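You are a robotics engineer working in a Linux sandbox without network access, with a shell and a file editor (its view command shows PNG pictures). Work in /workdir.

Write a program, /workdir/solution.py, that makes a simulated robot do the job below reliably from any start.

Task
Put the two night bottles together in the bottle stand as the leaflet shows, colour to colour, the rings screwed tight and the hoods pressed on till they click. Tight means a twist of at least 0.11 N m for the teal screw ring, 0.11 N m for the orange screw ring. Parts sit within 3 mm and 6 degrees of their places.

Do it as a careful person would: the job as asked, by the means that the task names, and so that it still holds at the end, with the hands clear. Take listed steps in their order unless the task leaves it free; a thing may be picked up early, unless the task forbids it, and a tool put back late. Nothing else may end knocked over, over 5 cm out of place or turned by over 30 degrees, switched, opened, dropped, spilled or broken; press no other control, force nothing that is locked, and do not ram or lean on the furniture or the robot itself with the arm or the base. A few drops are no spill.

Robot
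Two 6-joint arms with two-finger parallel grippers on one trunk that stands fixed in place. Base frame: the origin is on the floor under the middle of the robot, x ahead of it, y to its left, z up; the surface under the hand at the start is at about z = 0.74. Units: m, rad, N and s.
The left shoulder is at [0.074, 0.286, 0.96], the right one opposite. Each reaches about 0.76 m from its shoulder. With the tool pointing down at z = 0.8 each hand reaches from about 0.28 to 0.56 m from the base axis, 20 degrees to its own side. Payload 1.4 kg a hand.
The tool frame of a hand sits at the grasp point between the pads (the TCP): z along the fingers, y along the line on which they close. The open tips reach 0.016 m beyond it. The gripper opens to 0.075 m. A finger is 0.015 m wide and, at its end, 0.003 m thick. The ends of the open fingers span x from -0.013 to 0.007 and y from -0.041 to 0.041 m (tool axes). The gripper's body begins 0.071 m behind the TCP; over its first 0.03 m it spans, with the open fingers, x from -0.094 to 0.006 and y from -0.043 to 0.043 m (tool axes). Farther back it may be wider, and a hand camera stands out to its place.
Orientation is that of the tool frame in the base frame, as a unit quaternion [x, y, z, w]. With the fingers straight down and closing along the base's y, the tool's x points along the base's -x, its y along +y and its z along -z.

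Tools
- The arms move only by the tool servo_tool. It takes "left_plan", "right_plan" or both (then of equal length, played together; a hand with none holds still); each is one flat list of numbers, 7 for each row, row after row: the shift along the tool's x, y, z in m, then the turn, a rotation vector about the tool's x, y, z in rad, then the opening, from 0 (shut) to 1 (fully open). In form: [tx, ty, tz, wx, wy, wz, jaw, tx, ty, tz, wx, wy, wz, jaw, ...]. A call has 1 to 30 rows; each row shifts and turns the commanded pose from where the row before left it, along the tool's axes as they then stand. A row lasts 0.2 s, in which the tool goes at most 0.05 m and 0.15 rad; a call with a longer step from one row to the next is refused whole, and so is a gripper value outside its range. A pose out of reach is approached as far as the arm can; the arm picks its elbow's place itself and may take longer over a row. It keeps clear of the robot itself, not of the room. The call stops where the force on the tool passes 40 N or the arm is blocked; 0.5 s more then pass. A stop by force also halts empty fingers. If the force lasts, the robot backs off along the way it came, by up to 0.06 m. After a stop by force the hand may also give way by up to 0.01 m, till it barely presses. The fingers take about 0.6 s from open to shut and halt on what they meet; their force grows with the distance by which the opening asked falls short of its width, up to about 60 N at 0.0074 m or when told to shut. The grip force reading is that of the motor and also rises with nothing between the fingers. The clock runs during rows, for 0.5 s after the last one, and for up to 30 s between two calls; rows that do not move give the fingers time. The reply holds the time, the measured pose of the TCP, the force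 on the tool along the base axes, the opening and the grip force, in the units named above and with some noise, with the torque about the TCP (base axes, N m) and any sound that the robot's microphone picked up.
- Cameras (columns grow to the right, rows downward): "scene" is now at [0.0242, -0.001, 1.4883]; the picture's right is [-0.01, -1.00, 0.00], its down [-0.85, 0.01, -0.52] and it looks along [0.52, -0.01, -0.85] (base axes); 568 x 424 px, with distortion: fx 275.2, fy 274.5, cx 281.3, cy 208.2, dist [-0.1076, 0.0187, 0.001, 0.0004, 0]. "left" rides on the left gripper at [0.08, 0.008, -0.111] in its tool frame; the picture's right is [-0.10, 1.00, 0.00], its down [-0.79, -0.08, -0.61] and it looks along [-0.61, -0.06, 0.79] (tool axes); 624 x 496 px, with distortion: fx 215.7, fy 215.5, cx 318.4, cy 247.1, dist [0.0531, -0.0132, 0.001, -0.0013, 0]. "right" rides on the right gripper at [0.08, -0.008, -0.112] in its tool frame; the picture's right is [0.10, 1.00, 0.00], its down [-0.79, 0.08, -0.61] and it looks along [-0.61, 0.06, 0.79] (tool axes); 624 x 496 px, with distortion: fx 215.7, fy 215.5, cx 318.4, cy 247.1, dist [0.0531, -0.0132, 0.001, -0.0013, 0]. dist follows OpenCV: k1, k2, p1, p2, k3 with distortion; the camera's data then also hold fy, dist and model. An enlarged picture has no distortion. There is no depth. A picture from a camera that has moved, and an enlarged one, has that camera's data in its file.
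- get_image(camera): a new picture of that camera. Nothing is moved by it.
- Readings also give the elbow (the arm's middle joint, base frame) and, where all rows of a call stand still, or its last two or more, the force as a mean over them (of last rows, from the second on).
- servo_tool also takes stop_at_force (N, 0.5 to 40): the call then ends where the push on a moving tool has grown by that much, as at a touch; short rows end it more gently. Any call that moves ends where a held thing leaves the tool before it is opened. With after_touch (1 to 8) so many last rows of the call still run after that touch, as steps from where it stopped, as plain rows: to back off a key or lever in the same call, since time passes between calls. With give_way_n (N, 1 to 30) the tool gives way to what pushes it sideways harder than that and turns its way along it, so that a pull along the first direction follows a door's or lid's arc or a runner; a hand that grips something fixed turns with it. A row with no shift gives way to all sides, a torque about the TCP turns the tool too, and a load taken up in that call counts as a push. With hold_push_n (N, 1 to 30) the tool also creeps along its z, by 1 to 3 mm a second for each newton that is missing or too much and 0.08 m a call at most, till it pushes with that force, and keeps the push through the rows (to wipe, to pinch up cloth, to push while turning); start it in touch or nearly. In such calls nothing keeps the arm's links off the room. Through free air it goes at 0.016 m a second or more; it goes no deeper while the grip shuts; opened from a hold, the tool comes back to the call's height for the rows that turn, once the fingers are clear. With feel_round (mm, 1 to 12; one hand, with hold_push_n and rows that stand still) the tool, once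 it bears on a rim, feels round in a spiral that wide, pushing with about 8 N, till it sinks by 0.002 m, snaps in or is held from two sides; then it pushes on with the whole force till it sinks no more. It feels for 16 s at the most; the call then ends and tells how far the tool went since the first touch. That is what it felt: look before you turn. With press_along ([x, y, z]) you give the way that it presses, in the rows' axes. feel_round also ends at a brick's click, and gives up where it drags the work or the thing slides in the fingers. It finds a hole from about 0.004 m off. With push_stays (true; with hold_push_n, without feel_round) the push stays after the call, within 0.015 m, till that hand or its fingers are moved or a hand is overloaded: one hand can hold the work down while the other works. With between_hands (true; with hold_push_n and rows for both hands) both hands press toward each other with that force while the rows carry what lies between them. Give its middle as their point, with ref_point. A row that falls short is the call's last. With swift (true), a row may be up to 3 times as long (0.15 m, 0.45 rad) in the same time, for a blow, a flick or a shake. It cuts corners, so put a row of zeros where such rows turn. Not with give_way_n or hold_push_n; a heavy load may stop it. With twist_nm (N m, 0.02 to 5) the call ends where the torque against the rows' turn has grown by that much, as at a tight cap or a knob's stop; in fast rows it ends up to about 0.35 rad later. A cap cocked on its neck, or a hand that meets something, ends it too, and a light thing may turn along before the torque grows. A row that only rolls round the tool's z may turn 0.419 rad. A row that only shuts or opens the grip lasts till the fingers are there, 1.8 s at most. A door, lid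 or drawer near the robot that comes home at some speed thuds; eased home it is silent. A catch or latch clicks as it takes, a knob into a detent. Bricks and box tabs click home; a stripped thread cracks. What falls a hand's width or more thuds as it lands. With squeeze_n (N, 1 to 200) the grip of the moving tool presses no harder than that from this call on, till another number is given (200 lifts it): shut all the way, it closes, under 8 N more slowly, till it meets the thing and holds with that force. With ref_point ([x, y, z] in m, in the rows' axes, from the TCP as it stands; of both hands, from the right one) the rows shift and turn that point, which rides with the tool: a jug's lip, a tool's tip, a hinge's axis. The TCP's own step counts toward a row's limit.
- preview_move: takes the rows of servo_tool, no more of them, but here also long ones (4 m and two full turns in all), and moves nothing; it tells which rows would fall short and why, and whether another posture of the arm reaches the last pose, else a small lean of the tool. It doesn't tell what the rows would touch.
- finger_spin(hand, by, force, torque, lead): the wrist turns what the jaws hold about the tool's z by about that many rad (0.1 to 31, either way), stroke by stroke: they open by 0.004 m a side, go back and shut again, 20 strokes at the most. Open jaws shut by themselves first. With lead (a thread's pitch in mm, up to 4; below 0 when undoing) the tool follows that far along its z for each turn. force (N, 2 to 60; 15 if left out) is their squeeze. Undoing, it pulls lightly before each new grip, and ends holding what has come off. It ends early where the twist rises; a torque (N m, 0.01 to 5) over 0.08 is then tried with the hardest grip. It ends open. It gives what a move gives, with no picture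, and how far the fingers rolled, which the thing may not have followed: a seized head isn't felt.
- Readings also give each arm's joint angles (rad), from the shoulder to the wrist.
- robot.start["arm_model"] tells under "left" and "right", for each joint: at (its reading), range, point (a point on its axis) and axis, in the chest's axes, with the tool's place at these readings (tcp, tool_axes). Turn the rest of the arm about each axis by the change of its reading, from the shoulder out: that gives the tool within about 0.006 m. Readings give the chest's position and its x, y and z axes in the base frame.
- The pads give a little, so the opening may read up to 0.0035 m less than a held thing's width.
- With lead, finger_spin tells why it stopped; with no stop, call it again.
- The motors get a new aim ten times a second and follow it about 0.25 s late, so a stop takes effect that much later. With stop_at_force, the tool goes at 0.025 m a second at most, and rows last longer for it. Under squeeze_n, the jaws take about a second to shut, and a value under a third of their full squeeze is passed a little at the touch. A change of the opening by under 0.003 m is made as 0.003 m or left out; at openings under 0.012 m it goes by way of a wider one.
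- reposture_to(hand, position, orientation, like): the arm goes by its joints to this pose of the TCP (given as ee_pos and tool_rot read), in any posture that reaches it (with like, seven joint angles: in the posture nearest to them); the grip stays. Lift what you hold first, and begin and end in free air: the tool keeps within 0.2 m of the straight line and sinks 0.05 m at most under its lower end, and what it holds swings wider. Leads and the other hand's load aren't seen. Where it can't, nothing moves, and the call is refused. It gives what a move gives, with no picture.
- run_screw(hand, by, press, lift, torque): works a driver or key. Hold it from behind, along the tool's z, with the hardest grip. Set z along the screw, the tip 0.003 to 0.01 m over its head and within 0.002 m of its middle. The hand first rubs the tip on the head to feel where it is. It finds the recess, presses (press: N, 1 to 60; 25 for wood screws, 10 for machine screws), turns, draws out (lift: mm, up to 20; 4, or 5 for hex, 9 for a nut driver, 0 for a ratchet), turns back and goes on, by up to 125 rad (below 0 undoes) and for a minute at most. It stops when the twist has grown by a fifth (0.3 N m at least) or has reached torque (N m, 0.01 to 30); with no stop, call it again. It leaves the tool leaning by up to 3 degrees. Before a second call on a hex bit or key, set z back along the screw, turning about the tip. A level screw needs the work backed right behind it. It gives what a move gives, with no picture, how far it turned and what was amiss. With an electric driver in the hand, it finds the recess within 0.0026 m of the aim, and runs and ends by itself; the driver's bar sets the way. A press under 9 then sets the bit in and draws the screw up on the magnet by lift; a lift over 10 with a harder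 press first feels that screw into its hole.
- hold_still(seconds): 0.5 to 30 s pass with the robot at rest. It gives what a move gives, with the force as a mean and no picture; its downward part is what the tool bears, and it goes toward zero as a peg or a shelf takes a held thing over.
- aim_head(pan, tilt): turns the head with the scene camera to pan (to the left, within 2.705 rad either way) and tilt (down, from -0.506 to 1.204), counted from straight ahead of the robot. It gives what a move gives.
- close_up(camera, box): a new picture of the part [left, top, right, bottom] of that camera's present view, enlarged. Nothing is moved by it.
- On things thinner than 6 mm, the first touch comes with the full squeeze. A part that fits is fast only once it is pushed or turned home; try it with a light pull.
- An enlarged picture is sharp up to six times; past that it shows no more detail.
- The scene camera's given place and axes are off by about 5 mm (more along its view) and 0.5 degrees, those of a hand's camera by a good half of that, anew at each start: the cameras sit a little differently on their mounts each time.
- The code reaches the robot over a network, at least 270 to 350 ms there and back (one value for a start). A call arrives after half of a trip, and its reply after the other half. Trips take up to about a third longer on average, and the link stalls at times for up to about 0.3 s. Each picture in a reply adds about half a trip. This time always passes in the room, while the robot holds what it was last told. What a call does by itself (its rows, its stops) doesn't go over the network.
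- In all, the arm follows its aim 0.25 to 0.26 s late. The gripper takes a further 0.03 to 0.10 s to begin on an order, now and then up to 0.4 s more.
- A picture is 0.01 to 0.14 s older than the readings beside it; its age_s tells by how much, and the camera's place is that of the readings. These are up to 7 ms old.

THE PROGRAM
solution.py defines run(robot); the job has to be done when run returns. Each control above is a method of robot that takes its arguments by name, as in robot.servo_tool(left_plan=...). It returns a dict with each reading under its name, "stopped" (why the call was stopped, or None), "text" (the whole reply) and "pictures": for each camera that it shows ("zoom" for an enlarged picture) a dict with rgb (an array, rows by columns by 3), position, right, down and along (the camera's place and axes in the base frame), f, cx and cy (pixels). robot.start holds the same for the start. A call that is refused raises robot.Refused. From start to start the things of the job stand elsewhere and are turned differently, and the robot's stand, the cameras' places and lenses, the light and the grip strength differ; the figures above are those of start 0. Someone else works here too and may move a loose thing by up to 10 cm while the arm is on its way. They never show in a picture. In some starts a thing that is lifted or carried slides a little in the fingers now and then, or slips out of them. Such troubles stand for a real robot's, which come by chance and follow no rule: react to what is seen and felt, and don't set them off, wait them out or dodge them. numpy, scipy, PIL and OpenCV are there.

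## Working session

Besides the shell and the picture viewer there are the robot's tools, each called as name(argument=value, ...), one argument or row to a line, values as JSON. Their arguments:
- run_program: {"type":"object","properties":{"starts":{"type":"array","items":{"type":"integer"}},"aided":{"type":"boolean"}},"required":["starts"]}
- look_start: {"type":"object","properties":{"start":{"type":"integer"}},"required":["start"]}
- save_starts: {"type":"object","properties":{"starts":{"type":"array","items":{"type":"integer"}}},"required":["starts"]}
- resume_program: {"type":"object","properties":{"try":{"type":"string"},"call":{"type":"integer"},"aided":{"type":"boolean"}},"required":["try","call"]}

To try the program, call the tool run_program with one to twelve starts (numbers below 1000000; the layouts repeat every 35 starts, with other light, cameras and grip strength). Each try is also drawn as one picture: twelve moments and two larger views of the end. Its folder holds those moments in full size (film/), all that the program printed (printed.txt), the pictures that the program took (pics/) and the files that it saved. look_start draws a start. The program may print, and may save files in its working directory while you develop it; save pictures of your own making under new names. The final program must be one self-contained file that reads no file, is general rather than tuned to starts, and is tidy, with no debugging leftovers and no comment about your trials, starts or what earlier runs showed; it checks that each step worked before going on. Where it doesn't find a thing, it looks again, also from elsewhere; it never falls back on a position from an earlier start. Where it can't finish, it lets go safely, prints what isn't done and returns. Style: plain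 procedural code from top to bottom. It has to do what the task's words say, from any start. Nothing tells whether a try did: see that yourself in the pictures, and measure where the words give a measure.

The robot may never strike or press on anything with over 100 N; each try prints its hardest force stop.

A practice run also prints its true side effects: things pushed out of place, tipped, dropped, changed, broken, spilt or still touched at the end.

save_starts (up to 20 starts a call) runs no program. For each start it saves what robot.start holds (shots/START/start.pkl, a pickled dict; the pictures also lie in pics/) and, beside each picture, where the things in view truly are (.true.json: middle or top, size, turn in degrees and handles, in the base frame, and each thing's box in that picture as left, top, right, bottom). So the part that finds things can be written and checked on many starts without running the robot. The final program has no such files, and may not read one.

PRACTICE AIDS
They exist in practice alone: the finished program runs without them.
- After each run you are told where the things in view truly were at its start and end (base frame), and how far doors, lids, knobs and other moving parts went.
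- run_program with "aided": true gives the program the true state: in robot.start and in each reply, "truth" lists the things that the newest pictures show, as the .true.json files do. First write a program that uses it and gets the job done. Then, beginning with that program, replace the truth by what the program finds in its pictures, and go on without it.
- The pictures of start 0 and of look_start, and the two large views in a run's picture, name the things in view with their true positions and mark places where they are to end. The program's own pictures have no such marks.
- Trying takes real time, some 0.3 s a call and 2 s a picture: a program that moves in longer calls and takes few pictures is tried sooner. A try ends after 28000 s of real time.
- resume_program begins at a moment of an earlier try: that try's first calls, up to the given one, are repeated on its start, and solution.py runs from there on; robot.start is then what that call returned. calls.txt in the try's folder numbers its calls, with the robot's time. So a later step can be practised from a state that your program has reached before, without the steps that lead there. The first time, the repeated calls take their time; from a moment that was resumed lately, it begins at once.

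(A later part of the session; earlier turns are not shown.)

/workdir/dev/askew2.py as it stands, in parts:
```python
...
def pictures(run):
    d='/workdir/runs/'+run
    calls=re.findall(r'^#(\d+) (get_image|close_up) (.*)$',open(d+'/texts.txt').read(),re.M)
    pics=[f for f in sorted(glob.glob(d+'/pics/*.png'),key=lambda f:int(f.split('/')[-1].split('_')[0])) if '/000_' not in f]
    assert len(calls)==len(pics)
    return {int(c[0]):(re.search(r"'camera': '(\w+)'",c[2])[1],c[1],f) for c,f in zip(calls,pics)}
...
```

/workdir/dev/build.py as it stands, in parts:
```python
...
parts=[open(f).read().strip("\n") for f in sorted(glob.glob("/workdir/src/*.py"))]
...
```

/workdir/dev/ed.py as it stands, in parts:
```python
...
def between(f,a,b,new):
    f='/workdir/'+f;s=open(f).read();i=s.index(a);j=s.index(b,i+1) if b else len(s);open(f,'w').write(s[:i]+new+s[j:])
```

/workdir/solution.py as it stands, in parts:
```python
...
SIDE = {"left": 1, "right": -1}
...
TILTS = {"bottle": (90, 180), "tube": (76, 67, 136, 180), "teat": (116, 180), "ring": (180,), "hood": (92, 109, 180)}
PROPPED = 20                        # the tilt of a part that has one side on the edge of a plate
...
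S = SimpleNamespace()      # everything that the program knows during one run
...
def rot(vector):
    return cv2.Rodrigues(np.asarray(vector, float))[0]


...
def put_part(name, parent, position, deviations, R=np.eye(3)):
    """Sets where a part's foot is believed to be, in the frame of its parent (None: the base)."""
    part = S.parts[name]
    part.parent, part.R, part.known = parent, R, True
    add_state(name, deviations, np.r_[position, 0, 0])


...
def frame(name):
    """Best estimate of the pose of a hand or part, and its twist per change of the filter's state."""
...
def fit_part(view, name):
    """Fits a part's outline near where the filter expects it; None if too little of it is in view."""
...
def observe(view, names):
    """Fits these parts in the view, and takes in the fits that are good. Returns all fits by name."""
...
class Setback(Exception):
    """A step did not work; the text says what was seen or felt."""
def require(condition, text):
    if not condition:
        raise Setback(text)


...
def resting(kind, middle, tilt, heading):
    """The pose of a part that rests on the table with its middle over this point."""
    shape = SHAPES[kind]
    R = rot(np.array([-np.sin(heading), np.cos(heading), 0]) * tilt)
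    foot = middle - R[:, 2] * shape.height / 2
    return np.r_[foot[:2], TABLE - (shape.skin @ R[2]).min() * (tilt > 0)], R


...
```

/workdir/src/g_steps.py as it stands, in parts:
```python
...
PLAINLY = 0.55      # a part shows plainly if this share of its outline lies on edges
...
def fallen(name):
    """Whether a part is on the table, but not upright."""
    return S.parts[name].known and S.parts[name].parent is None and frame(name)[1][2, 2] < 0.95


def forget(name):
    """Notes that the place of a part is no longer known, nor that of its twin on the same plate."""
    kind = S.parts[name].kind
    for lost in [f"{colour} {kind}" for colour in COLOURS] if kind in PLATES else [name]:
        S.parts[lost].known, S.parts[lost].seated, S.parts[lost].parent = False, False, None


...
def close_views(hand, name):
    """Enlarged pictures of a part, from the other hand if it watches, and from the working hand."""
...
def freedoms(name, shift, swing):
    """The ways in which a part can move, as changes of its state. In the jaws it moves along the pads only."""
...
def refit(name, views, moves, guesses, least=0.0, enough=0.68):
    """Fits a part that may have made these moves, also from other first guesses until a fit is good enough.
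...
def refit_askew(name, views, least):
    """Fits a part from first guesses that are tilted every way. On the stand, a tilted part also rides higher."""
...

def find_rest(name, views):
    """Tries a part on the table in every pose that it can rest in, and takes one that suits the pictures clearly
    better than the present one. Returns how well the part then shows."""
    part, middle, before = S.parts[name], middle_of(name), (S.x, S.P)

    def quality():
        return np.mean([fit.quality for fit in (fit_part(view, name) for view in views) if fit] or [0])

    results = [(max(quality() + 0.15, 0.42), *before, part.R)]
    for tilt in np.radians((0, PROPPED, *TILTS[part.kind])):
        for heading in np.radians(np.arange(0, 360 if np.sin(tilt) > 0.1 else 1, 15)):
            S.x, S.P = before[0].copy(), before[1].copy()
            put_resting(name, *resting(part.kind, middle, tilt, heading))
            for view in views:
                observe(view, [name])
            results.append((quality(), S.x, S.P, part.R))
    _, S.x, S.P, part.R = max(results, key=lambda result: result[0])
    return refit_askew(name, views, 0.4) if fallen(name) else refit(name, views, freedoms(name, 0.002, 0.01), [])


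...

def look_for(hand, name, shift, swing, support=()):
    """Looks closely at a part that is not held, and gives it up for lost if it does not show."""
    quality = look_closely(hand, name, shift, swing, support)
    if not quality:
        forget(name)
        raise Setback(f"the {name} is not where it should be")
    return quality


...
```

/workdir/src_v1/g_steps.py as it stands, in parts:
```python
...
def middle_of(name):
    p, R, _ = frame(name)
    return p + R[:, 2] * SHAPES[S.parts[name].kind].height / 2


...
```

```bash
cd /workdir && cat dev/mont.py; ls runs/054_start228/pics | grep png | sed -n 1,60p | tr '\n' ' '; echo; sed -n 84,175p runs/054_start228/calls.txt | tr '\n' ';'; echo; ls runs/054_start234/pics | grep png | sed -n 1,140p | tr '\n' ' '
```

```text
import sys,cv2,numpy as np
def mont(files,out,cols=2,scale=1.0,label=True):
    ims=[cv2.imread(f) if isinstance(f,str) else f for f in files]
    ims=[cv2.resize(i,None,fx=scale,fy=scale,interpolation=cv2.INTER_CUBIC if scale>1 else cv2.INTER_AREA) for i in ims]
    h=max(i.shape[0] for i in ims); w=max(i.shape[1] for i in ims)
    rows=(len(ims)+cols-1)//cols
    M=np.zeros((rows*h,cols*w,3),np.uint8)
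    for k,i in enumerate(ims):
        r,c=divmod(k,cols); M[r*h:r*h+i.shape[0],c*w:c*w+i.shape[1]]=i
        if label and isinstance(files[k],str): cv2.putText(M,files[k].split('/')[-1][:-4],(c*w+3,r*h+12),0,0.4,(0,255,255),1)
    cv2.imwrite(out,M)
if __name__=='__main__':
    mont(sys.argv[4:],sys.argv[1],int(sys.argv[2]),float(sys.argv[3]))
000_left.png 000_right.png 000_scene.png 003_zoom.png 006_zoom.png 009_scene.png 010_zoom.png 011_zoom.png 012_zoom.png 015_left.png 018_zoom.png 022_zoom.png 028_zoom.png 036_left.png 039_right.png 040_zoom.png 041_zoom.png 050_zoom.png 051_zoom.png 061_zoom.png 062_zoom.png 066_zoom.png 067_zoom.png 076_zoom.png 077_zoom.png 083_zoom.png 084_zoom.png 104_zoom.png 105_zoom.png 114_scene.png 115_zoom.png 116_zoom.png 117_zoom.png 119_left.png 122_right.png 123_zoom.png 124_zoom.png 131_scene.png 132_zoom.png 133_zoom.png 134_zoom.png 137_left.png 138_zoom.png 161_scene.png 162_zoom.png 163_zoom.png 164_zoom.png 165_zoom.png 168_right.png 172_zoom.png 175_zoom.png 180_zoom.png 193_right.png 196_left.png 197_zoom.png 198_zoom.png 207_zoom.png 208_zoom.png 225_zoom.png 226_zoom.png 
84 153.1 s close_up;85 156.7 s servo_tool;86 158.7 s servo_tool;87 161.1 s servo_tool;88 162.6 s servo_tool;89 167.2 s servo_tool;90 172.9 s servo_tool;91 173.2 s get_image;92 173.8 s close_up;93 174.3 s close_up;94 174.8 s close_up;95 181.7 s servo_tool;96 182.0 s get_image;97 188.2 s servo_tool;98 188.6 s get_image;99 189.4 s close_up;100 189.9 s close_up;101 193.4 s servo_tool;102 194.9 s servo_tool;103 196.3 s servo_tool;104 201.1 s servo_tool;105 206.8 s servo_tool;106 207.1 s get_image;107 207.7 s close_up;108 208.2 s close_up;109 208.7 s close_up;110 224.6 s servo_tool;111 224.9 s get_image;112 225.5 s close_up;113 228.5 s servo_tool;114 230.7 s servo_tool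;115 232.9 s servo_tool;116 235.2 s servo_tool;117 237.4 s servo_tool;118 239.6 s servo_tool;119 241.9 s servo_tool;120 244.1 s servo_tool;121 246.3 s servo_tool;122 248.5 s servo_tool;123 250.3 s servo_tool;124 252.2 s servo_tool;125 254.0 s servo_tool;126 255.8 s servo_tool;127 257.7 s servo_tool;128 259.5 s servo_tool;129 261.8 s servo_tool;130 264.2 s servo_tool;131 268.4 s servo_tool;132 268.7 s get_image;133 269.4 s close_up;134 269.8 s close_up;135 270.3 s close_up;136 273.9 s close_up;137 286.8 s servo_tool;138 287.1 s get_image;139 289.7 s servo_tool;140 292.0 s servo_tool;141 293.6 s servo_tool;142 293.9 s close_up;143 297.5 s servo_tool;144 299.7 s servo_tool;145 300.0 s close_up;146 303.2 s servo_tool;147 305.3 s servo_tool;148 307.3 s servo_tool;149 307.6 s close_up;150 309.7 s servo_tool;151 311.6 s servo_tool;152 313.4 s servo_tool;153 315.2 s servo_tool;154 317.1 s servo_tool;155 318.9 s servo_tool;156 320.7 s servo_tool;157 322.3 s servo_tool;158 326.0 s servo_tool;159 328.4 s servo_tool;160 331.9 s servo_tool;161 332.2 s get_image;162 339.0 s servo_tool;163 339.3 s get_image;164 340.1 s close_up;165 340.6 s close_up;166 344.2 s servo_tool;167 346.5 s servo_tool;168 348.7 s servo_tool;169 350.9 s servo_tool;170 353.1 s servo_tool;171 355.3 s servo_tool;172 357.2 s servo_tool;173 357.5 s close_up;174 358.0 s close_up;175 361.3 s servo_tool;
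000_left.png 000_right.png 000_scene.png 004_zoom.png 006_zoom.png 010_scene.png 011_zoom.png 012_zoom.png 013_zoom.png 016_left.png 021_zoom.png 025_zoom.png 029_zoom.png 045_left.png 048_right.png 049_zoom.png 050_zoom.png 061_zoom.png 062_zoom.png 076_zoom.png 077_zoom.png 081_zoom.png 082_zoom.png 088_right.png 091_zoom.png 097_zoom.png 102_zoom.png 109_right.png 112_left.png 113_zoom.png 114_zoom.png 124_zoom.png 125_zoom.png 149_zoom.png 150_zoom.png 153_zoom.png 154_zoom.png 158_right.png 161_zoom.png 164_zoom.png 170_zoom.png 182_scene.png 183_zoom.png 184_zoom.png 185_zoom.png 186_zoom.png 189_right.png 191_zoom.png 194_zoom.png 198_zoom.png 205_right.png 208_left.png 209_zoom.png 210_zoom.png 221_zoom.png 222_zoom.png 229_zoom.png 230_zoom.png 234_zoom.png 235_zoom.png 238_right.png 246_zoom.png 249_zoom.png 253_zoom.png 262_right.png 263_zoom.png 282_scene.png 283_zoom.png 284_zoom.png 285_zoom.png 286_zoom.png 288_right.png 295_zoom.png 298_zoom.png 302_zoom.png 311_right.png 313_left.png 314_zoom.png 315_zoom.png 326_zoom.png 327_zoom.png 345_zoom.png 346_zoom.png 349_zoom.png 350_zoom.png 354_left.png 361_zoom.png 364_zoom.png 368_zoom.png 376_left.png 378_right.png 379_zoom.png 380_zoom.png 382_zoom.png 383_zoom.png 396_zoom.png 397_zoom.png 400_zoom.png 401_zoom.png 405_right.png 412_zoom.png 415_zoom.png 418_zoom.png 426_right.png 429_left.png 430_zoom.png 431_zoom.png 433_zoom.png 434_zoom.png 443_zoom.png 444_zoom.png 447_zoom.png 448_zoom.png 453_left.png 459_zoom.png 462_zoom.png 466_zoom.png 472_left.png 475_right.png 476_zoom.png 477_zoom.png 484_zoom.png 485_zoom.png 494_zoom.png 495_zoom.png 498_zoom.png 499_zoom.png 503_left.png 505_right.png 510_zoom.png 511_zoom.png 527_zoom.png 528_zoom.png 541_zoom.png 542_zoom.png 556_zoom.png 557_zoom.png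 569_zoom.png 570_zoom.png 585_zoom.png 
```

```bash
cd /workdir && P=runs/054_start228/pics; python dev/mont.py /tmp/m228.png 4 0.62 $P/040_zoom.png $P/041_zoom.png $P/050_zoom.png $P/051_zoom.png $P/061_zoom.png $P/062_zoom.png $P/076_zoom.png $P/077_zoom.png $P/083_zoom.png $P/084_zoom.png $P/104_zoom.png $P/105_zoom.png $P/114_scene.png $P/123_zoom.png $P/124_zoom.png $P/161_scene.png; P=runs/054_start234/pics; python dev/mont.py /tmp/m234.png 4 0.62 $P/158_right.png $P/161_zoom.png $P/164_zoom.png $P/170_zoom.png $P/182_scene.png $P/184_zoom.png $P/186_zoom.png $P/189_right.png $P/191_zoom.png $P/194_zoom.png $P/198_zoom.png $P/205_right.png
```

```text
(no output)
```

View /tmp/m228.png

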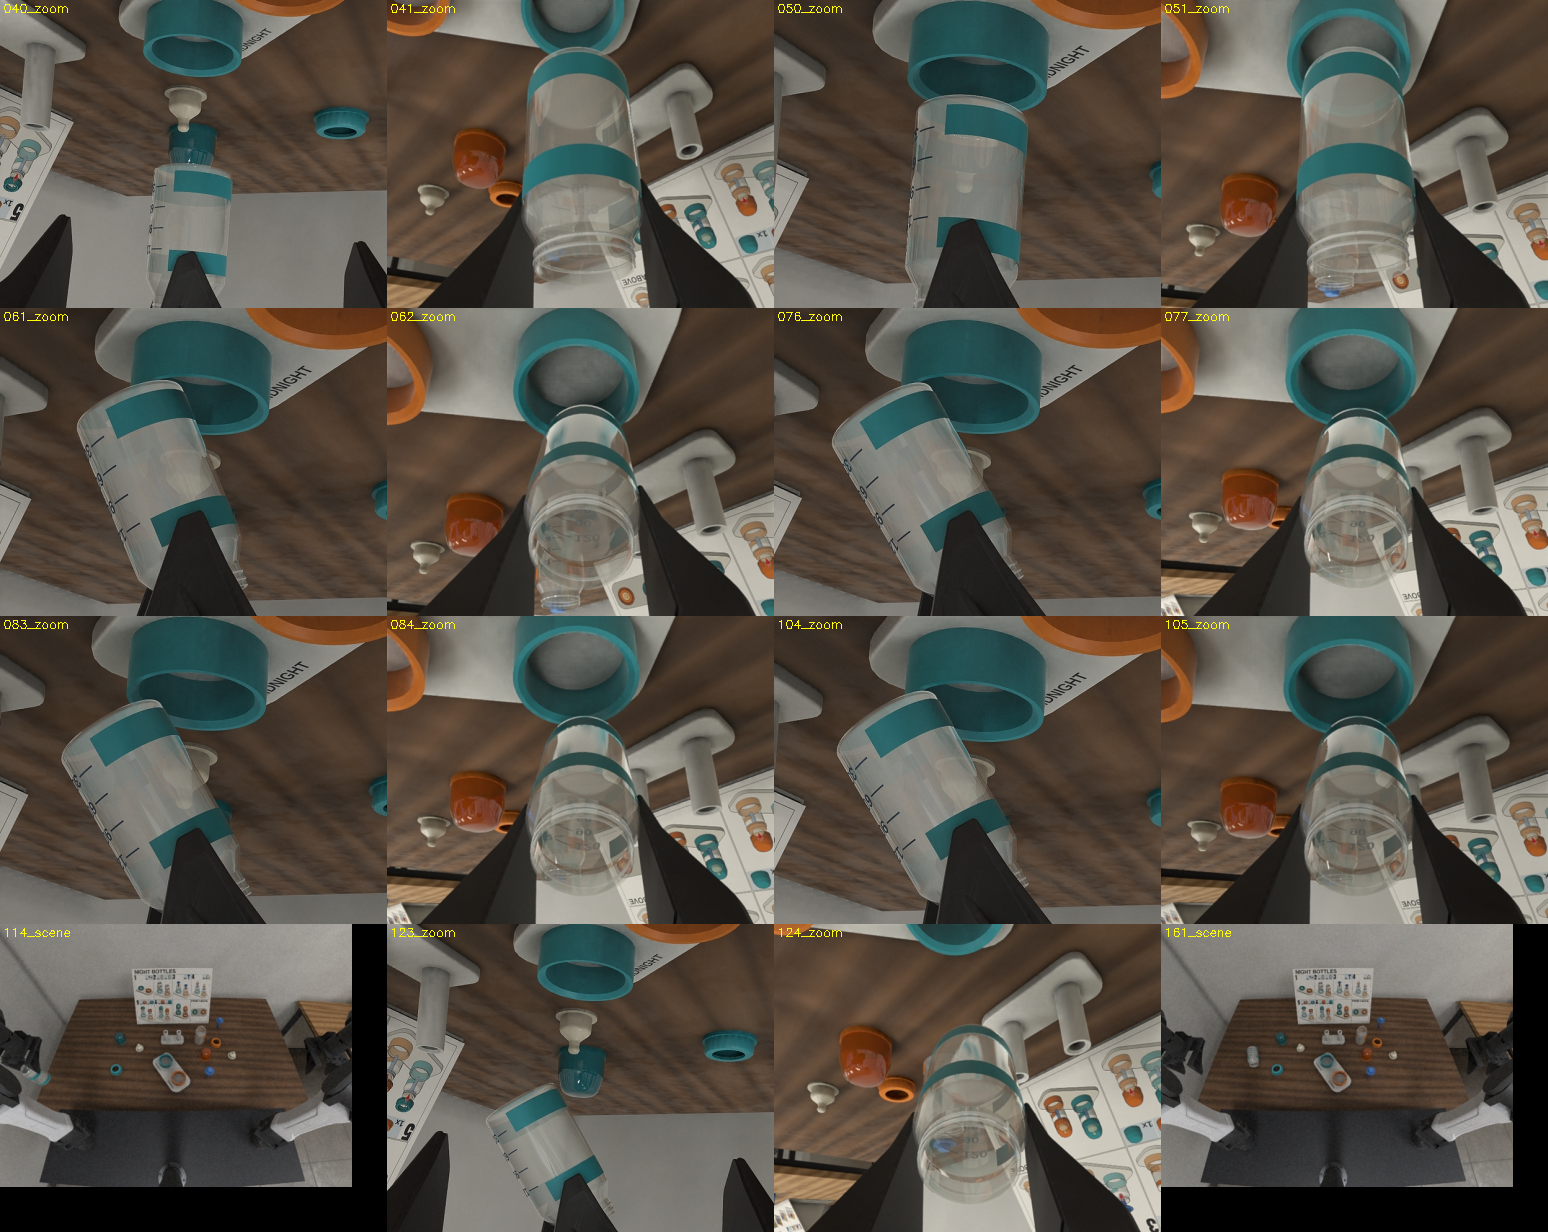

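View /tmp/m234.png

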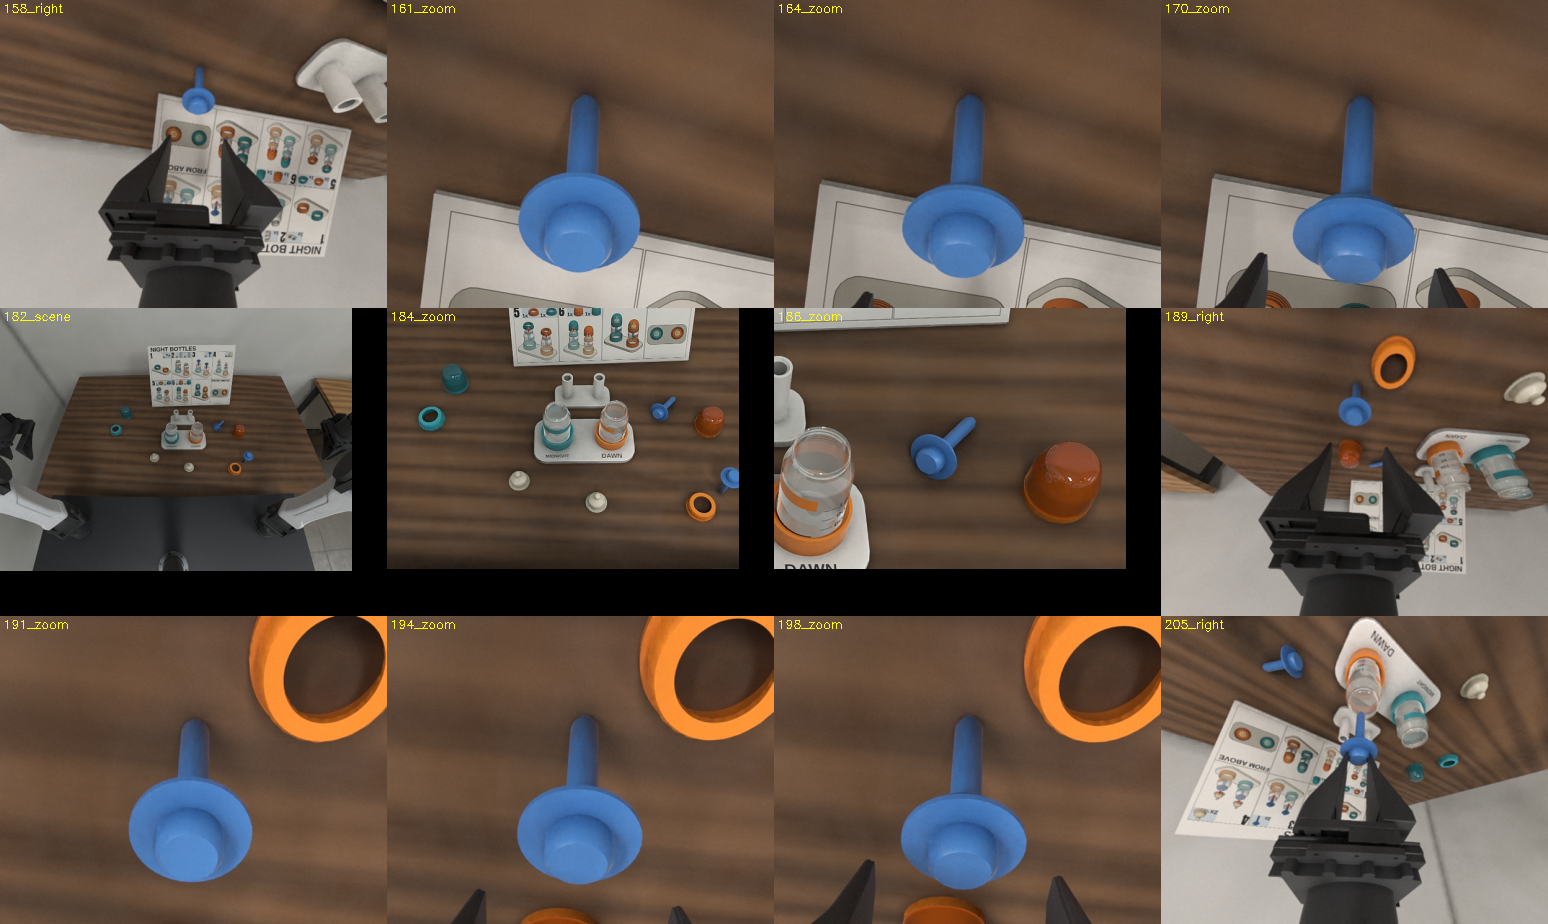

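```bash
cd /workdir && cat dev/stub.py; cat dev/build.py; cat dev/off.py | head -80; cat dev/lg.sh; ls dev src; cat dev/ed.py
```

```text
import sys; sys.path.insert(0,'/workdir/dev')
from devrun import run
import glob,re
parts=[open(f).read().strip("\n") for f in sorted(glob.glob("/workdir/src/*.py"))]
text="\n\n\n".join(parts)+"\n"
open("/workdir/solution.py","w").write(text)
compile(text,"solution.py","exec")
print(len(text.split("\n")), max(map(len,text.split("\n"))))
import sys;sys.path.insert(0,'/workdir/dev')
from load import *
from mont import mont
import re,functools
@functools.cache
def index(run):
    t=open(f'/workdir/runs/{run}/texts.txt').read()
    calls=re.findall(r"^#(\d+) (?:get_image|close_up) \{'camera': '(\w+)'",t,re.M)
    files=sorted((f for f in glob.glob(f'/workdir/runs/{run}/pics/*.json') if not os.path.basename(f).startswith('000')),key=lambda f:int(os.path.basename(f).split('_')[0]))
    assert len(calls)==len(files),(len(calls),len(files))
    return {int(n):(c,f) for (n,c),f in zip(calls,files)}
def pic(run,k):
    f=index(run)[k][1]
    p=json.load(open(f));p['rgb']=cv2.imread(f[:-5]+'.png')[...,::-1].copy();return p
def restore(run,n):
    S.__dict__.update(pickle.load(open(f'/workdir/runs/{run}/state_{n}.pkl','rb')))
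    for p in S.parts.values(): p.__dict__.setdefault('put_downs',0)
def view_at(run,k):
    return take_in(index(run)[k][0],pic(run,k))
def parked():
    for h in SIDE: note_pose(h,np.array([0.25,0.5*SIDE[h],1.0]),tool_axes(0,0))
#!/bin/bash
# lg.sh run from to
awk -v a=$2 -v b=$3 '{n=substr($1,2)+0; if(n>=a && n<=b) print}' /workdir/runs/$1/log.txt | grep -v "appr\| rise\|travel\|unload\|bear" | cut -c1-${4:-210}
dev:
__pycache__
askew1.py
askew2.py
askew3.py
b148.py
base.py
build.py
calib.pkl
calib1.py
calib2.py
chk1.py
chk2.py
col1.py
det1.py
devrun.py
dropsim.py
ed.py
exp2.py
exp3.py
fing0.py
fing1.py
fing2.py
fing3.py
fric0.py
fric1.py
grip1.py
h218.py
h218b.py
h218c.py
harness.py
j1.py
jam.py
jam2.py
kin0.py
lay.py
leaf.py
leftt.py
lg.sh
load.py
loaded0.py
loaded1.py
loaded_cases.pkl
miss1.py
mkstates.py
model1.py
model2.py
mont.py
off.py
order1.pkl
order1.py
p140.py
p140b.py
ph1.py
pickerr.py
plan1.py
plan2.py
plan3.py
plot.py
pose1.py
post1.py
qdist.py
r110.py
reach1.py
refit1.py
rest1.py
rest2.py
rest3.py
resume.json
retry.py
scr1.py
sing1.py
sing2.py
sing3.py
sink1.py
solution_033.py
solution_prev.py
solution_v7.py
solution_v8.py
spare1.py
st1.py
st2.py
st3.py
st4.py
st5.py
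stiff0.py
stiff1.py
stiff2.py
stub.py
surv0.py
sv1.py
truth.py
tube1.py
u145.py
views.pkl
vis0.py
watch1.py
watchstat.py
width1.py
worlds.pkl
zdist.py

src:
a_geometry.py
b_vision.py
c_filter.py
d_motion.py
e_search.py
f_plan.py
g_steps.py
def sub(f,a,b):
    f='/workdir/'+f;s=open(f).read();assert s.count(a)==1,(f,a,s.count(a));open(f,'w').write(s.replace(a,b))
def between(f,a,b,new):
    f='/workdir/'+f;s=open(f).read();i=s.index(a);j=s.index(b,i+1) if b else len(s);open(f,'w').write(s[:i]+new+s[j:])
```

```bash
cd /workdir && for i in 158_right 161_zoom 164_zoom 170_zoom; do python -c "
import json;d=json.load(open('runs/054_start234/pics/$i.json'));print('$i',{k:d[k] for k in d if k in('position','along','f','age_s')})"; done; ls runs/054_start234/film; sed -n 115,160p runs/054_start234/calls.txt | tr '\n' ';'
```

```text
158_right {'position': [0.4918, -0.2804, 0.9426], 'along': [0.8817, 0.2476, -0.4016], 'f': 215.7, 'age_s': 0.034}
161_zoom {'position': [0.4959, -0.2813, 0.9353], 'along': [0.8877, 0.2509, -0.386], 'f': 764.1, 'age_s': 0.052}
164_zoom {'position': [0.4956, -0.2827, 0.9118], 'along': [0.8852, 0.2565, -0.3881], 'f': 726.7, 'age_s': 0.048}
170_zoom {'position': [0.4953, -0.2828, 0.8939], 'along': [0.8856, 0.2559, -0.3876], 'f': 693.9, 'age_s': 0.055}
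00_0s.png
01_49s.png
02_101s.png
03_171s.png
04_277s.png
05_412s.png
06_607s.png
07_750s.png
08_924s.png
09_1143s.png
10_1410s.png
11_1707s.png
115 239.4 s servo_tool;116 241.4 s servo_tool;117 243.2 s servo_tool;118 245.1 s servo_tool;119 247.1 s servo_tool;120 247.6 s close_up;121 248.1 s close_up;122 251.6 s servo_tool;123 254.0 s servo_tool;124 254.4 s close_up;125 254.9 s close_up;126 262.6 s servo_tool;127 266.3 s servo_tool;128 266.7 s get_image;129 269.2 s servo_tool;130 271.1 s servo_tool;131 271.5 s close_up;132 274.1 s servo_tool;133 276.4 s servo_tool;134 276.8 s close_up;135 279.2 s servo_tool;136 281.2 s servo_tool;137 283.3 s servo_tool;138 285.1 s servo_tool;139 285.5 s close_up;140 287.7 s servo_tool;141 289.5 s servo_tool;142 291.4 s servo_tool;143 296.7 s servo_tool;144 298.1 s servo_tool;145 300.2 s servo_tool;146 301.8 s servo_tool;147 303.8 s servo_tool;148 309.1 s servo_tool;149 309.5 s get_image;150 310.1 s close_up;151 310.7 s close_up;152 311.2 s close_up;153 314.9 s close_up;154 332.0 s servo_tool;155 332.4 s get_image;156 335.1 s servo_tool;157 335.5 s close_up;158 338.1 s servo_tool;159 340.4 s servo_tool;160 340.7 s close_up;
```

```bash
cd /workdir && cat dev/devrun.py; cat dev/load.py; cat dev/resume.json
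```

```text
"""development wrapper: the real program plus logging, overlays and checkpoints"""
import sys,traceback,builtins;sys.path.insert(0,'/workdir/dev')
import load
from load import *
G=load.__dict__
LOG=None
def log(*a):
    LOG.write(f'#{S.robot.n} '+' '.join(str(x) for x in a)+'\n');LOG.flush()
class Log:
    def __init__(s,robot,n=0): s.r=robot;s.start=robot.start;s.Refused=robot.Refused;s.n=n;s.truth=robot.start.get('truth');s.f=open('texts.txt','w')
    def __getattr__(s,name):
        def f(**k):
            s.n+=1
            r=getattr(s.r,name)(**k)
            if r.get('truth'): s.truth=r['truth']
            s.f.write(f"#{s.n} {name} { {a:(b if not a.endswith('_plan') else (len(b)//7,np.round(np.reshape(b,(-1,7))[:,:6].sum(0),4).tolist(),b[-1])) for a,b in k.items()} }\n{r['text']}\n\n");s.f.flush()
            extra=[l for l in r['text'].split('\n') if l and not l.startswith(('left_','right_','time_s','chest','head','left joints','right joints'))]
            if extra and name not in('get_image','close_up'): log('  TEXT',' '.join(extra)[:260])
            return r
        return f
mm=lambda v:np.round(np.asarray(v)*1000,1).tolist()
def checkpoint(tag=''):
    d={k:v for k,v in S.__dict__.items() if k not in('robot','whole')}
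    d['reply']={k:v for k,v in d['reply'].items() if k!='pictures'}
    d['whole']={c:SimpleNamespace(**{k:x for k,x in v.__dict__.items() if k not in('rgb','gx','gy','maps','free','off_plates')}) for c,v in S.whole.items()}
    pickle.dump(d,open(f'state_{S.robot.n}.pkl','wb'));log('CHECKPOINT',tag,'t',S.reply['time_s'],'cpu %.0f'%time.process_time())
def terr(n):
    if not S.robot.truth or not located(n): return ''
    c=middle_of(n);T=[t for t in S.robot.truth if t['name'].split()[-1]==S.parts[n].kind]
    if not T: return ''
    t=min(T,key=lambda t:np.linalg.norm(c-t['centre']));return 'true %s t%d est-true %s'%(np.round(np.array(t['centre'])*1000).astype(int).tolist(),t['tilt'],mm(c-t['centre']))
def wrap(name,before=None,after=None):
    f=G[name]
    def g(*a,**k):
        if before: before(*a,**k)
        r=f(*a,**k)
        if after: after(r,*a,**k)
        return r
    G[name]=g
def st(h):
    r=S.reply;return 'F %s T %s o %s/%s'%(np.round(r.get(h+'_mean force',r[h+'_ft_force']),1).tolist(),r[h+'_ft_torque'],r[h+'_opening'],r[h+'_gripper_force'])
last={}
def obs_after(f,view,names):
    last['f']=f
    if not hasattr(view,'tag'): view.tag=S.robot.n if not any(v is view for v in last.get('views',[])) else S.robot.n-len(last['views'])+1+[v is view for v in last['views']].index(True);view.fits={}
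    view.fits.update(f)
    if not last.get('quiet'): cv2.imwrite(f'o{view.tag:03d}.jpg',draw(view,view.fits))
def fs(views=None):
    F=[getattr(v,'fits',{}) for v in last['views']] if views is None else [last['f']]
    return ' | '.join(' '.join('%s:%.2f/%d%s'%(n[0]+n.split()[1][:3],f.quality,f.surprise,'' if f.good else '!') for n,f in fits.items()) for fits in F)
def state():
    d={k:v for k,v in S.__dict__.items() if k not in('robot','whole')}
    d['reply']={k:v for k,v in d['reply'].items() if k!='pictures'}
    return d
def cal(n):
    if os.path.exists('/workdir/dev/CAL'):
        V=[{k:(x.astype(np.float16) if k=='rgb' else x) for k,x in v.__dict__.items() if k not in('gx','gy','fits')} for v in last['views']]
        pickle.dump((n,state(),V,S.robot.truth),open(f'cal_{S.robot.n:03d}.pkl','wb'))
def inst():
    wrap('observe',after=obs_after)
    wrap('close_views',after=lambda r,h,n:last.update(views=r,fits=[]))
    def looked(r,h,n,*a):
        for v in last['views']:
            f=fit_part(v,n)
            if f and hasattr(v,'fits'): v.fits[n]=f
            if hasattr(v,'fits'): cv2.imwrite(f'o{v.tag:03d}.jpg',draw(v,v.fits))
        log(' look',r,n,fs(),'x',mm(S.x[S.block[n]][:3]) if S.parts[n].parent else '',np.round(np.degrees(S.x[S.block[n]][3:]),1).tolist(),terr(n));cal(n)
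    wrap('look_closely',after=looked)
    wrap('refit',before=lambda *a:last.update(quiet=1),after=lambda *a:last.update(quiet=0))
    wrap('watch',after=lambda r,h,n:log(' watch',S.arms[OTHER[h]].watching))
    wrap('press_home',after=lambda r,h:log('  pressed',mm(frame(h)[0]),st(h),S.clicks))
    wrap('observe_all',after=lambda f,v,n:last.update(f=f))
    wrap('check_table',after=lambda r,v:log(' check',v.camera,fs(1),'missing',missing() if len(missing())<12 else 'all'))
    wrap('search',after=lambda r,v:log(' search',v[0].camera,'missing',missing()))
    wrap('accept',after=lambda r,n,*a:log('  found',n,mm(middle_of(n)),'tilt %d'%np.degrees(np.arccos(frame(n)[1][2,2])),terr(n)))
    wrap('observe_fingers',after=lambda f,v:log(' fingers',v.camera,f,mm(S.x[S.block[v.camera+' camera']])))
    wrap('next_step',before=lambda:checkpoint('next '+still_to_do()[0]))
    wrap('seat',before=lambda n,c:log('seat',n,'cost %.1f'%c.cost))
    wrap('inspect',before=lambda n:log('inspect',n),after=lambda r,n:log('inspected',n,fs(1),terr(n)))
    wrap('put_down',before=lambda n,*a:log('put_down',n))
    wrap('pick',before=lambda n,p:log('pick',n,p.hand,p.grip,'lean',round(np.degrees(GRIPS[p.grip][3][p.index[0]])),'az',p.index[1]*10,'cost %.1f'%p.cost,'open',mm(p.opening)))
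    wrap('plan_strokes',after=lambda r,n:log('strokes',n,r.hand,np.round(np.degrees([GRIPS['ring'][3][r.lean],r.start,r.sweep]))))
    wrap('travel',after=lambda r,h,p,R:log(' travel',h,mm(p),'miss',mm(p-frame(h)[0]),st(h)))
    wrap('approach',after=lambda r,h,goal,way,end,stride,**k:log('  appr',mm(end),r,'miss',mm(goal()[0]+way*end-frame(h)[0]),'rot %.1f'%np.degrees(np.linalg.norm(rotvec(goal()[1]@frame(h)[1].T))),st(h)))
    wrap('set_jaws',after=lambda r,h,w,**k:log('  jaws',mm(w),st(h)))
    wrap('press',after=lambda r,h,f:log('  press',mm(frame(h)[0]),st(h)))
    wrap('unload',before=lambda h:log('  unload from',mm(frame(h)[0]),st(h)),after=lambda r,h:log('  unloaded',mm(frame(h)[0]),st(h)))
    wrap('bear_down',after=lambda r,h,f:log('  bear %.0f'%f,mm(frame(h)[0]),st(h)))
    wrap('rise',after=lambda r,h,*a:log('  rise',st(h)))
    def pr(*a): log('PRINT',*a);builtins.print(f'#{S.robot.n}',*a)
    G['print']=pr
def inject(seed):
    rng=np.random.default_rng(seed);f=G['bring'];kinds=open('/workdir/dev/INJECT').read().split()
    todo=set()
    for k in kinds: todo|={f'{c} {k[:-1]}' for c in COLOURS} if k[-1]=='2' else {f'{rng.choice(COLOURS)} {k}'}
    def bring(hand,name,carry):
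        if name not in todo: return f(hand,name,carry)
        todo.discard(name);p,R=carry.goal();G['park'](OTHER[hand])
        route=plan_route(hand,p+UP*hover_rise(hand,p,R,carry.place.depth+0.015),R);k=max(1,int(len(route)*rng.uniform(0.1,0.8)))
        play(hand,route[:k],rest=0);log('DROP',name,mm(middle_of(name)))
        S.arms[hand].jaw=min(1,(GRIPS[S.parts[name].grip][1]+0.012)/OPEN);play(hand,route[k:k+3],rest=2)
        G['set_jaws'](hand,0,rest=4)
        raise Setback('practice drop of the '+name)
    G['bring']=bring
def run(robot):
    global LOG
    LOG=open('log.txt','w');inst()
    if os.path.exists('/workdir/dev/INJECT'): inject(int(os.getcwd().split('_start')[-1]))
    s=os.getcwd().split('_start')[-1];cfg=json.load(open('/workdir/dev/resume.json')) if os.path.exists('/workdir/dev/resume.json') else {}
    try:
        if robot.start['time_s']>0.5:
            r,n,*opt=cfg[s];S.__dict__.update(pickle.load(open(f'/workdir/runs/{r}/state_{n}.pkl','rb')));S.robot=Log(robot,n);[p.__dict__.setdefault('put_downs',0) for p in S.parts.values()]
            if opt:
                S.robot.n=opt[0]['n'];note_reply(robot.start)
                for h in SIDE: S.arms[h].command=S.arms[h].read;S.arms[h].astray=True
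                if 'drop' in opt[0]:
                    h=[h for h in SIDE if held_by(h)][0];nudge(h,np.array(opt[0]['drop']),step=0.005)
                    set_jaws(h,0.062,rest=2);set_jaws(h,0,rest=3)
                exec(opt[0].get('exec','back_off()'),G)
                if 'until' in opt[0]:
                    f=G['still_to_do'];G['still_to_do']=lambda:[] if getattr(S.parts[opt[0]['until']],opt[0].get('flag','seated')) else ([] if S.robot.n>opt[0]['n']+170 else f())
            sv=S.surveyed;G['start_filter']=lambda r:None;G['get_ready']=lambda:setattr(S,'surveyed',sv);G['run'](S.robot)
        else:
            S.robot=Log(robot);G['run'](S.robot)
    except Exception:
        log(traceback.format_exc());builtins.print(traceback.format_exc()[-600:])
    log('END t',S.reply['time_s'],'cpu %.0f'%time.process_time())
import glob,pickle,json,sys,time,os
exec(compile(''.join(open(f).read() for f in sorted(glob.glob('/workdir/src/*.py'))),'/tmp/sol_all.py','exec'))
open('/tmp/sol_all.py','w').write(''.join(open(f).read() for f in sorted(glob.glob('/workdir/src/*.py'))))
np.set_printoptions(precision=4,suppress=True,linewidth=170)
cv2.setNumThreads(1)
def truth_parts(T,sx=.056,sy=.006):
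    out={};cnt={}
    for t in T:
        k=t['name'].split()[-1];c=np.array([*t['centre'][:2],.74])
        if k=='stand':
            a=np.radians(t['yaw']);u=np.array([np.cos(a),np.sin(a),0]);w=np.array([-u[1],u[0],0])
            out['orange socket']=c+u*sx+w*sy;out['teal socket']=c-u*sx+w*sy
        elif k in PROFILES and not t['tilt']:
            col=t['name'].split()[0]
            if col not in COLOURS: col=COLOURS[cnt.get(k,0)];cnt[k]=cnt.get(k,0)+1
            out[f'{col} {k}']=c
    return out
def draw(view,fits,sc=1,gam=1):
    im=cv2.resize((255*(view.rgb[...,::-1]/255)**gam).astype(np.uint8),None,fx=sc,fy=sc,interpolation=cv2.INTER_CUBIC)
    for n,f in fits.items():
        col=(0,255,0) if getattr(f,'good',True) else (0,0,255)
        for u in (f.uv+.5)*sc-.5:
            if np.all(abs(u)<5000): cv2.circle(im,(int(u[0]*16),int(u[1]*16)),9,col,-1,cv2.LINE_AA,4)
        u=f.uv.max(0)*sc;cv2.putText(im,'%.2f %d'%(f.quality,getattr(f,'surprise',0)),(int(np.clip(u[0]-30,0,im.shape[1]-70)),int(np.clip(u[1]+10,12,im.shape[0]-3))),0,.42,(0,255,255),1)
    return im
{"140":["051_start140",329],"150":["051_start150",220]}
```

```bash
cd /workdir && ls runs/*/cal_*.pkl 2>/dev/null | cut -d/ -f2 | uniq -c; ls dev/CAL 2>/dev/null; du -sh runs; df -h /workdir | tail -1; nproc; ls runs | cut -d_ -f1 | uniq -c | tr '\n' ' '; grep -h " look 0.0 \| look 0\.[0-4]" runs/04*/log.txt runs/05*/log.txt 2>/dev/null | wc -l
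```

```text
     77 024_start1
     62 024_start2
     19 024_start3
     68 024_start4
14G	runs
/dev/vda        252G   16G   67G  19% /
2
      1 002       1 004       1 005       2 006       6 007       1 008       1 009       1 010       1 011       1 012       1 013       1 014       1 015       1 016       1 017      12 018       2 019       2 020       2 021       4 022       1 023       4 024       2 025       1 026      12 027       1 028       1 029      12 030       1 031      12 032      12 033      12 034       1 035      12 036       1 037       1 038       1 039       1 040       1 041       8 042       1 043       1 044       1 045       1 046      12 047      12 048       8 050       8 051       1 052       1 053      12 054 135
```

```bash
cd /workdir && cat runs/04[0-9]*/printed.txt runs/05*/printed.txt | sed 's/^#[0-9]* //; s/teal\|orange/X/g; s/left\|right hand/H/g' | sort | uniq -c | sort -rn | head -50
```

```text
     52 Both bottles are put together.
     51 the X hood is not where it should be
     38 practice drop of the X teat
     29 practice drop of the X hood
     25 the X teat is not where it should be
     23 the X teat can't be reached
     20 the X ring is not where it should be
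     19 the X hood can't be reached
     15 the X ring is not to be seen
     12 the X tube is not where it should be
     10 the X teat is not on its tube
      8 the jaws did not close on the X teat as they should
      8 practice drop of the X bottle
      7 practice drop of the X tube
      7 practice drop of the X ring
      6 no longer in the same place: X hood
      6 Not done: X hood, X hood
      5 no longer in the same place: X bottle
      4 the X ring can't be reached
      4 Not done: X teat, X ring, X ring, X hood, X hood
      4 Not done: X ring, X hood, X hood
      2 the jaws did not close on the X tube as they should
      2 the X ring slipped out of the H
      2 the X hood slipped out of the H hand
      2 the X hood lies otherwise than it seemed
      2 the X hood did not click
      2 the H meets something on its way down
      2 the H hand meets something on its way down
      2 no longer in the same place: X tube
      2 no longer in the same place: X teat
      2 no longer in the same place: X ring
      1 the right arm is too short
      1 the fingers meet something over the X ring
      1 the fingers meet something at the X ring
      1 the X tube sits askew
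      1 the X teat slipped out of the H
      1 the X teat lies otherwise than it seemed
      1 the X teat does not go down into its place
      1 the X hood slipped out of the H
      1 the X hood does not show in the H hand
      1 the X bottle slipped out of the H hand
      1 the X bottle meets something on its way down
      1 the X bottle does not show in the H hand
      1 the X bottle does not show in the H
      1 the X bottle does not go down into its place
      1 the H stopped in row 7 (H): the held thing H the tool; the commanded pose is now the measured one
      1 the H hand stopped in row 6 (H hand): the held thing H the tool; the commanded pose is now the measured one
      1 Not done: X tube, X teat, X teat, X ring, X ring, X hood, X hood
      1 Not done: X teat, X teat, X ring, X ring, X hood, X hood
```

```bash
cd /workdir && cat > /tmp/e1.py <<'EOF'
import sys;sys.path.insert(0,'/workdir/dev')
from ed import *
between('src/g_steps.py','def find_rest(','def look_for(','''def try_poses(name, views, put, poses, least):
    """Has put set a part to each of the poses, and keeps one that suits the pictures clearly better than the
    present one. Returns whether there is such a pose."""
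    part, before = S.parts[name], (S.x, S.P)

    def quality():
        return np.mean([fit.quality for fit in (fit_part(view, name) for view in views) if fit] or [0])

    results = [(max(quality() + 0.15, least), *before, part.R)]
    for pose in poses:
        S.x, S.P = before[0].copy(), before[1].copy()
        put(name, *pose)
        for view in views:
            observe(view, [name])
        results.append((quality(), S.x, S.P, part.R))
    _, S.x, S.P, part.R = max(results, key=lambda result: result[0])
    return S.x is not before[0]


def find_rest(name, views):
    """Tries a part on the table in every pose that it can rest in. Returns how well it then shows."""
    kind = S.parts[name].kind
    poses = [resting(kind, middle_of(name), tilt, heading) for tilt in np.radians((0, PROPPED, *TILTS[kind]))
             for heading in np.radians(np.arange(0, 360 if np.sin(tilt) > 0.1 else 1, 15))]
    try_poses(name, views, put_resting, poses, 0.42)
    return refit_askew(name, views, 0.4) if fallen(name) else refit(name, views, freedoms(name, 0.002, 0.01), [])


def put_held(name, foot, axes):
    put_part(name, S.parts[name].parent, foot, [0.004, 0.0003, 0.004, 0.008, 0.06], axes)


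def has_swung(name, views):
    """Whether a held part shows plainly in a pose far round between the pads; if so, that pose is noted."""
    (p, R, _), (foot, axes, _), pads = frame(S.parts[name].parent), frame(name), np.array([0, 0, 0.01])
    turns = [rot([0, side * angle, 0]) for angle in np.radians(np.arange(16, 81, 8)) for side in (1, -1)]
    poses = [(pads + turn @ ((foot - p) @ R - pads), turn @ R.T @ axes) for turn in turns]
    return try_poses(name, views, put_held, poses, PLAINLY)


def look_closely(hand, name, shift, swing, support=()):
    """Fits the support, and a part that may have shifted and swung, in enlarged pictures. Returns how well it shows.

    A part that shows badly may rest otherwise on the table than it seemed, have swung round in the jaws, or lie
    askew on the stand."""
    views = close_views(hand, name)
    fits = [fit for view in views for fit in (observe if view.camera == hand else observe_all)(view, support).values()]
    if fits and not any(fit.good for fit in fits):
        forget(support[0])
        raise Setback("the stand is not where it was")
    moves = freedoms(name, shift, swing)
    quality = refit(name, views, moves, 2 * np.r_[moves, -moves])
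    if S.parts[name].parent is None and quality < 0.45:
        return find_rest(name, views)
    if S.parts[name].parent in SIDE and quality < 0.45:
        require(not has_swung(name, views), f"the {name} has swung round in the {hand} hand")
    if quality > PLAINLY or not support or S.parts[name].seated or S.parts[name].parent not in S.parts:
        return quality
    return refit_askew(name, views, PLAINLY) or quality


''')
EOF
grep -n "def find_rest" src/*.py && python /tmp/e1.py && python dev/build.py && touch dev/CAL && cp dev/stub.py solution.py
```

```text
src/g_steps.py:175:def find_rest(name, views):
2029 120
```

run_program(
  starts=[228,234],
  aided=true,
)

```text
start 228: the program ran to its end; ended at 1410 s after 650 calls; force stops 0; side effects: none; picture: runs/055_start228/film.png
truly, at the start (base frame, m): bottle stand middle [0.377, 0.006, 0.758], turned -146.0 degrees; teal wide bottle middle [0.595, 0.14, 0.79], turned 55.0 degrees; vent tube middle [0.35, -0.168, 0.779], turned 46.0 degrees; wide teat middle [0.516, 0.175, 0.759], turned 170.0 degrees; orange wide bottle middle [0.566, -0.147, 0.79], turned -116.0 degrees; vent tube middle [0.657, -0.262, 0.779], turned -43.0 degrees; wide teat middle [0.469, -0.312, 0.759], turned 78.0 degrees; teal screw ring middle [0.388, 0.279, 0.748], turned 36.0 degrees; teal bottle hood middle [0.57, 0.285, 0.767], turned -54.0 degrees; orange screw ring middle [0.548, -0.237, 0.748], turned 76.0 degrees; orange bottle hood middle [0.467, -0.17, 0.767], turned -87.0 degrees; tube holder middle [0.57, 0.0, 0.777], turned -90.0 degrees
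truly, at the end (base frame, m): bottle stand middle [0.377, 0.007, 0.758], turned -146.0 degrees; teal wide bottle middle [0.427, 0.034, 0.802], turned 24.0 degrees; vent tube middle [0.333, -0.029, 0.825], turned 50.0 degrees; orange wide bottle middle [0.334, -0.028, 0.802], turned -44.0 degrees; vent tube middle [0.428, 0.034, 0.825], turned -11.0 degrees; wide teat middle [0.332, -0.029, 0.873], turned 113.0 degrees; teal screw ring middle [0.427, 0.034, 0.852], turned 6.0 degrees; teal bottle hood middle [0.427, 0.034, 0.874], turned -91.0 degrees; orange screw ring middle [0.334, -0.028, 0.852], turned 16.0 degrees; orange bottle hood middle [0.334, -0.029, 0.874], turned -57.0 degrees
#62 no longer in the same place: orange bottle
#650 Both bottles are put together.

start 234: the program ran to its end; ended at 1524 s after 702 calls; force stops 0; side effects: none; picture: runs/055_start234/film.png
truly, at the start (base frame, m): bottle stand middle [0.454, -0.05, 0.758], turned -90.0 degrees; teal wide bottle middle [0.361, 0.262, 0.79], turned 50.0 degrees; vent tube middle [0.618, -0.249, 0.779], turned 83.0 degrees; wide teat middle [0.363, 0.083, 0.759], turned 85.0 degrees; orange wide bottle middle [0.491, -0.208, 0.79], turned -73.0 degrees; vent tube middle [0.337, -0.317, 0.779], turned -26.0 degrees; wide teat middle [0.316, -0.07, 0.759], turned -6.0 degrees; teal screw ring middle [0.513, 0.283, 0.748], turned 137.0 degrees; teal bottle hood middle [0.611, 0.242, 0.767], turned -64.0 degrees; orange screw ring middle [0.305, -0.271, 0.748], turned -162.0 degrees; orange bottle hood middle [0.491, -0.32, 0.767], turned 57.0 degrees; tube holder middle [0.57, -0.05, 0.777], turned -90.0 degrees
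truly, at the end (base frame, m): bottle stand middle [0.454, -0.05, 0.758], turned -90.0 degrees; teal wide bottle middle [0.461, 0.007, 0.802], turned -109.0 degrees; vent tube middle [0.461, 0.008, 0.825], turned 99.0 degrees; orange wide bottle middle [0.459, -0.106, 0.802], turned -66.0 degrees; vent tube middle [0.459, -0.107, 0.825], turned -10.0 degrees; wide teat middle [0.458, -0.107, 0.873], turned -143.0 degrees; teal screw ring middle [0.461, 0.007, 0.852], turned -2.0 degrees; teal bottle hood middle [0.461, 0.007, 0.874], turned -93.0 degrees; orange screw ring middle [0.459, -0.106, 0.852], turned 6.0 degrees; orange bottle hood middle [0.459, -0.106, 0.874], turned 87.0 degrees
#702 Both bottles are put together.
```

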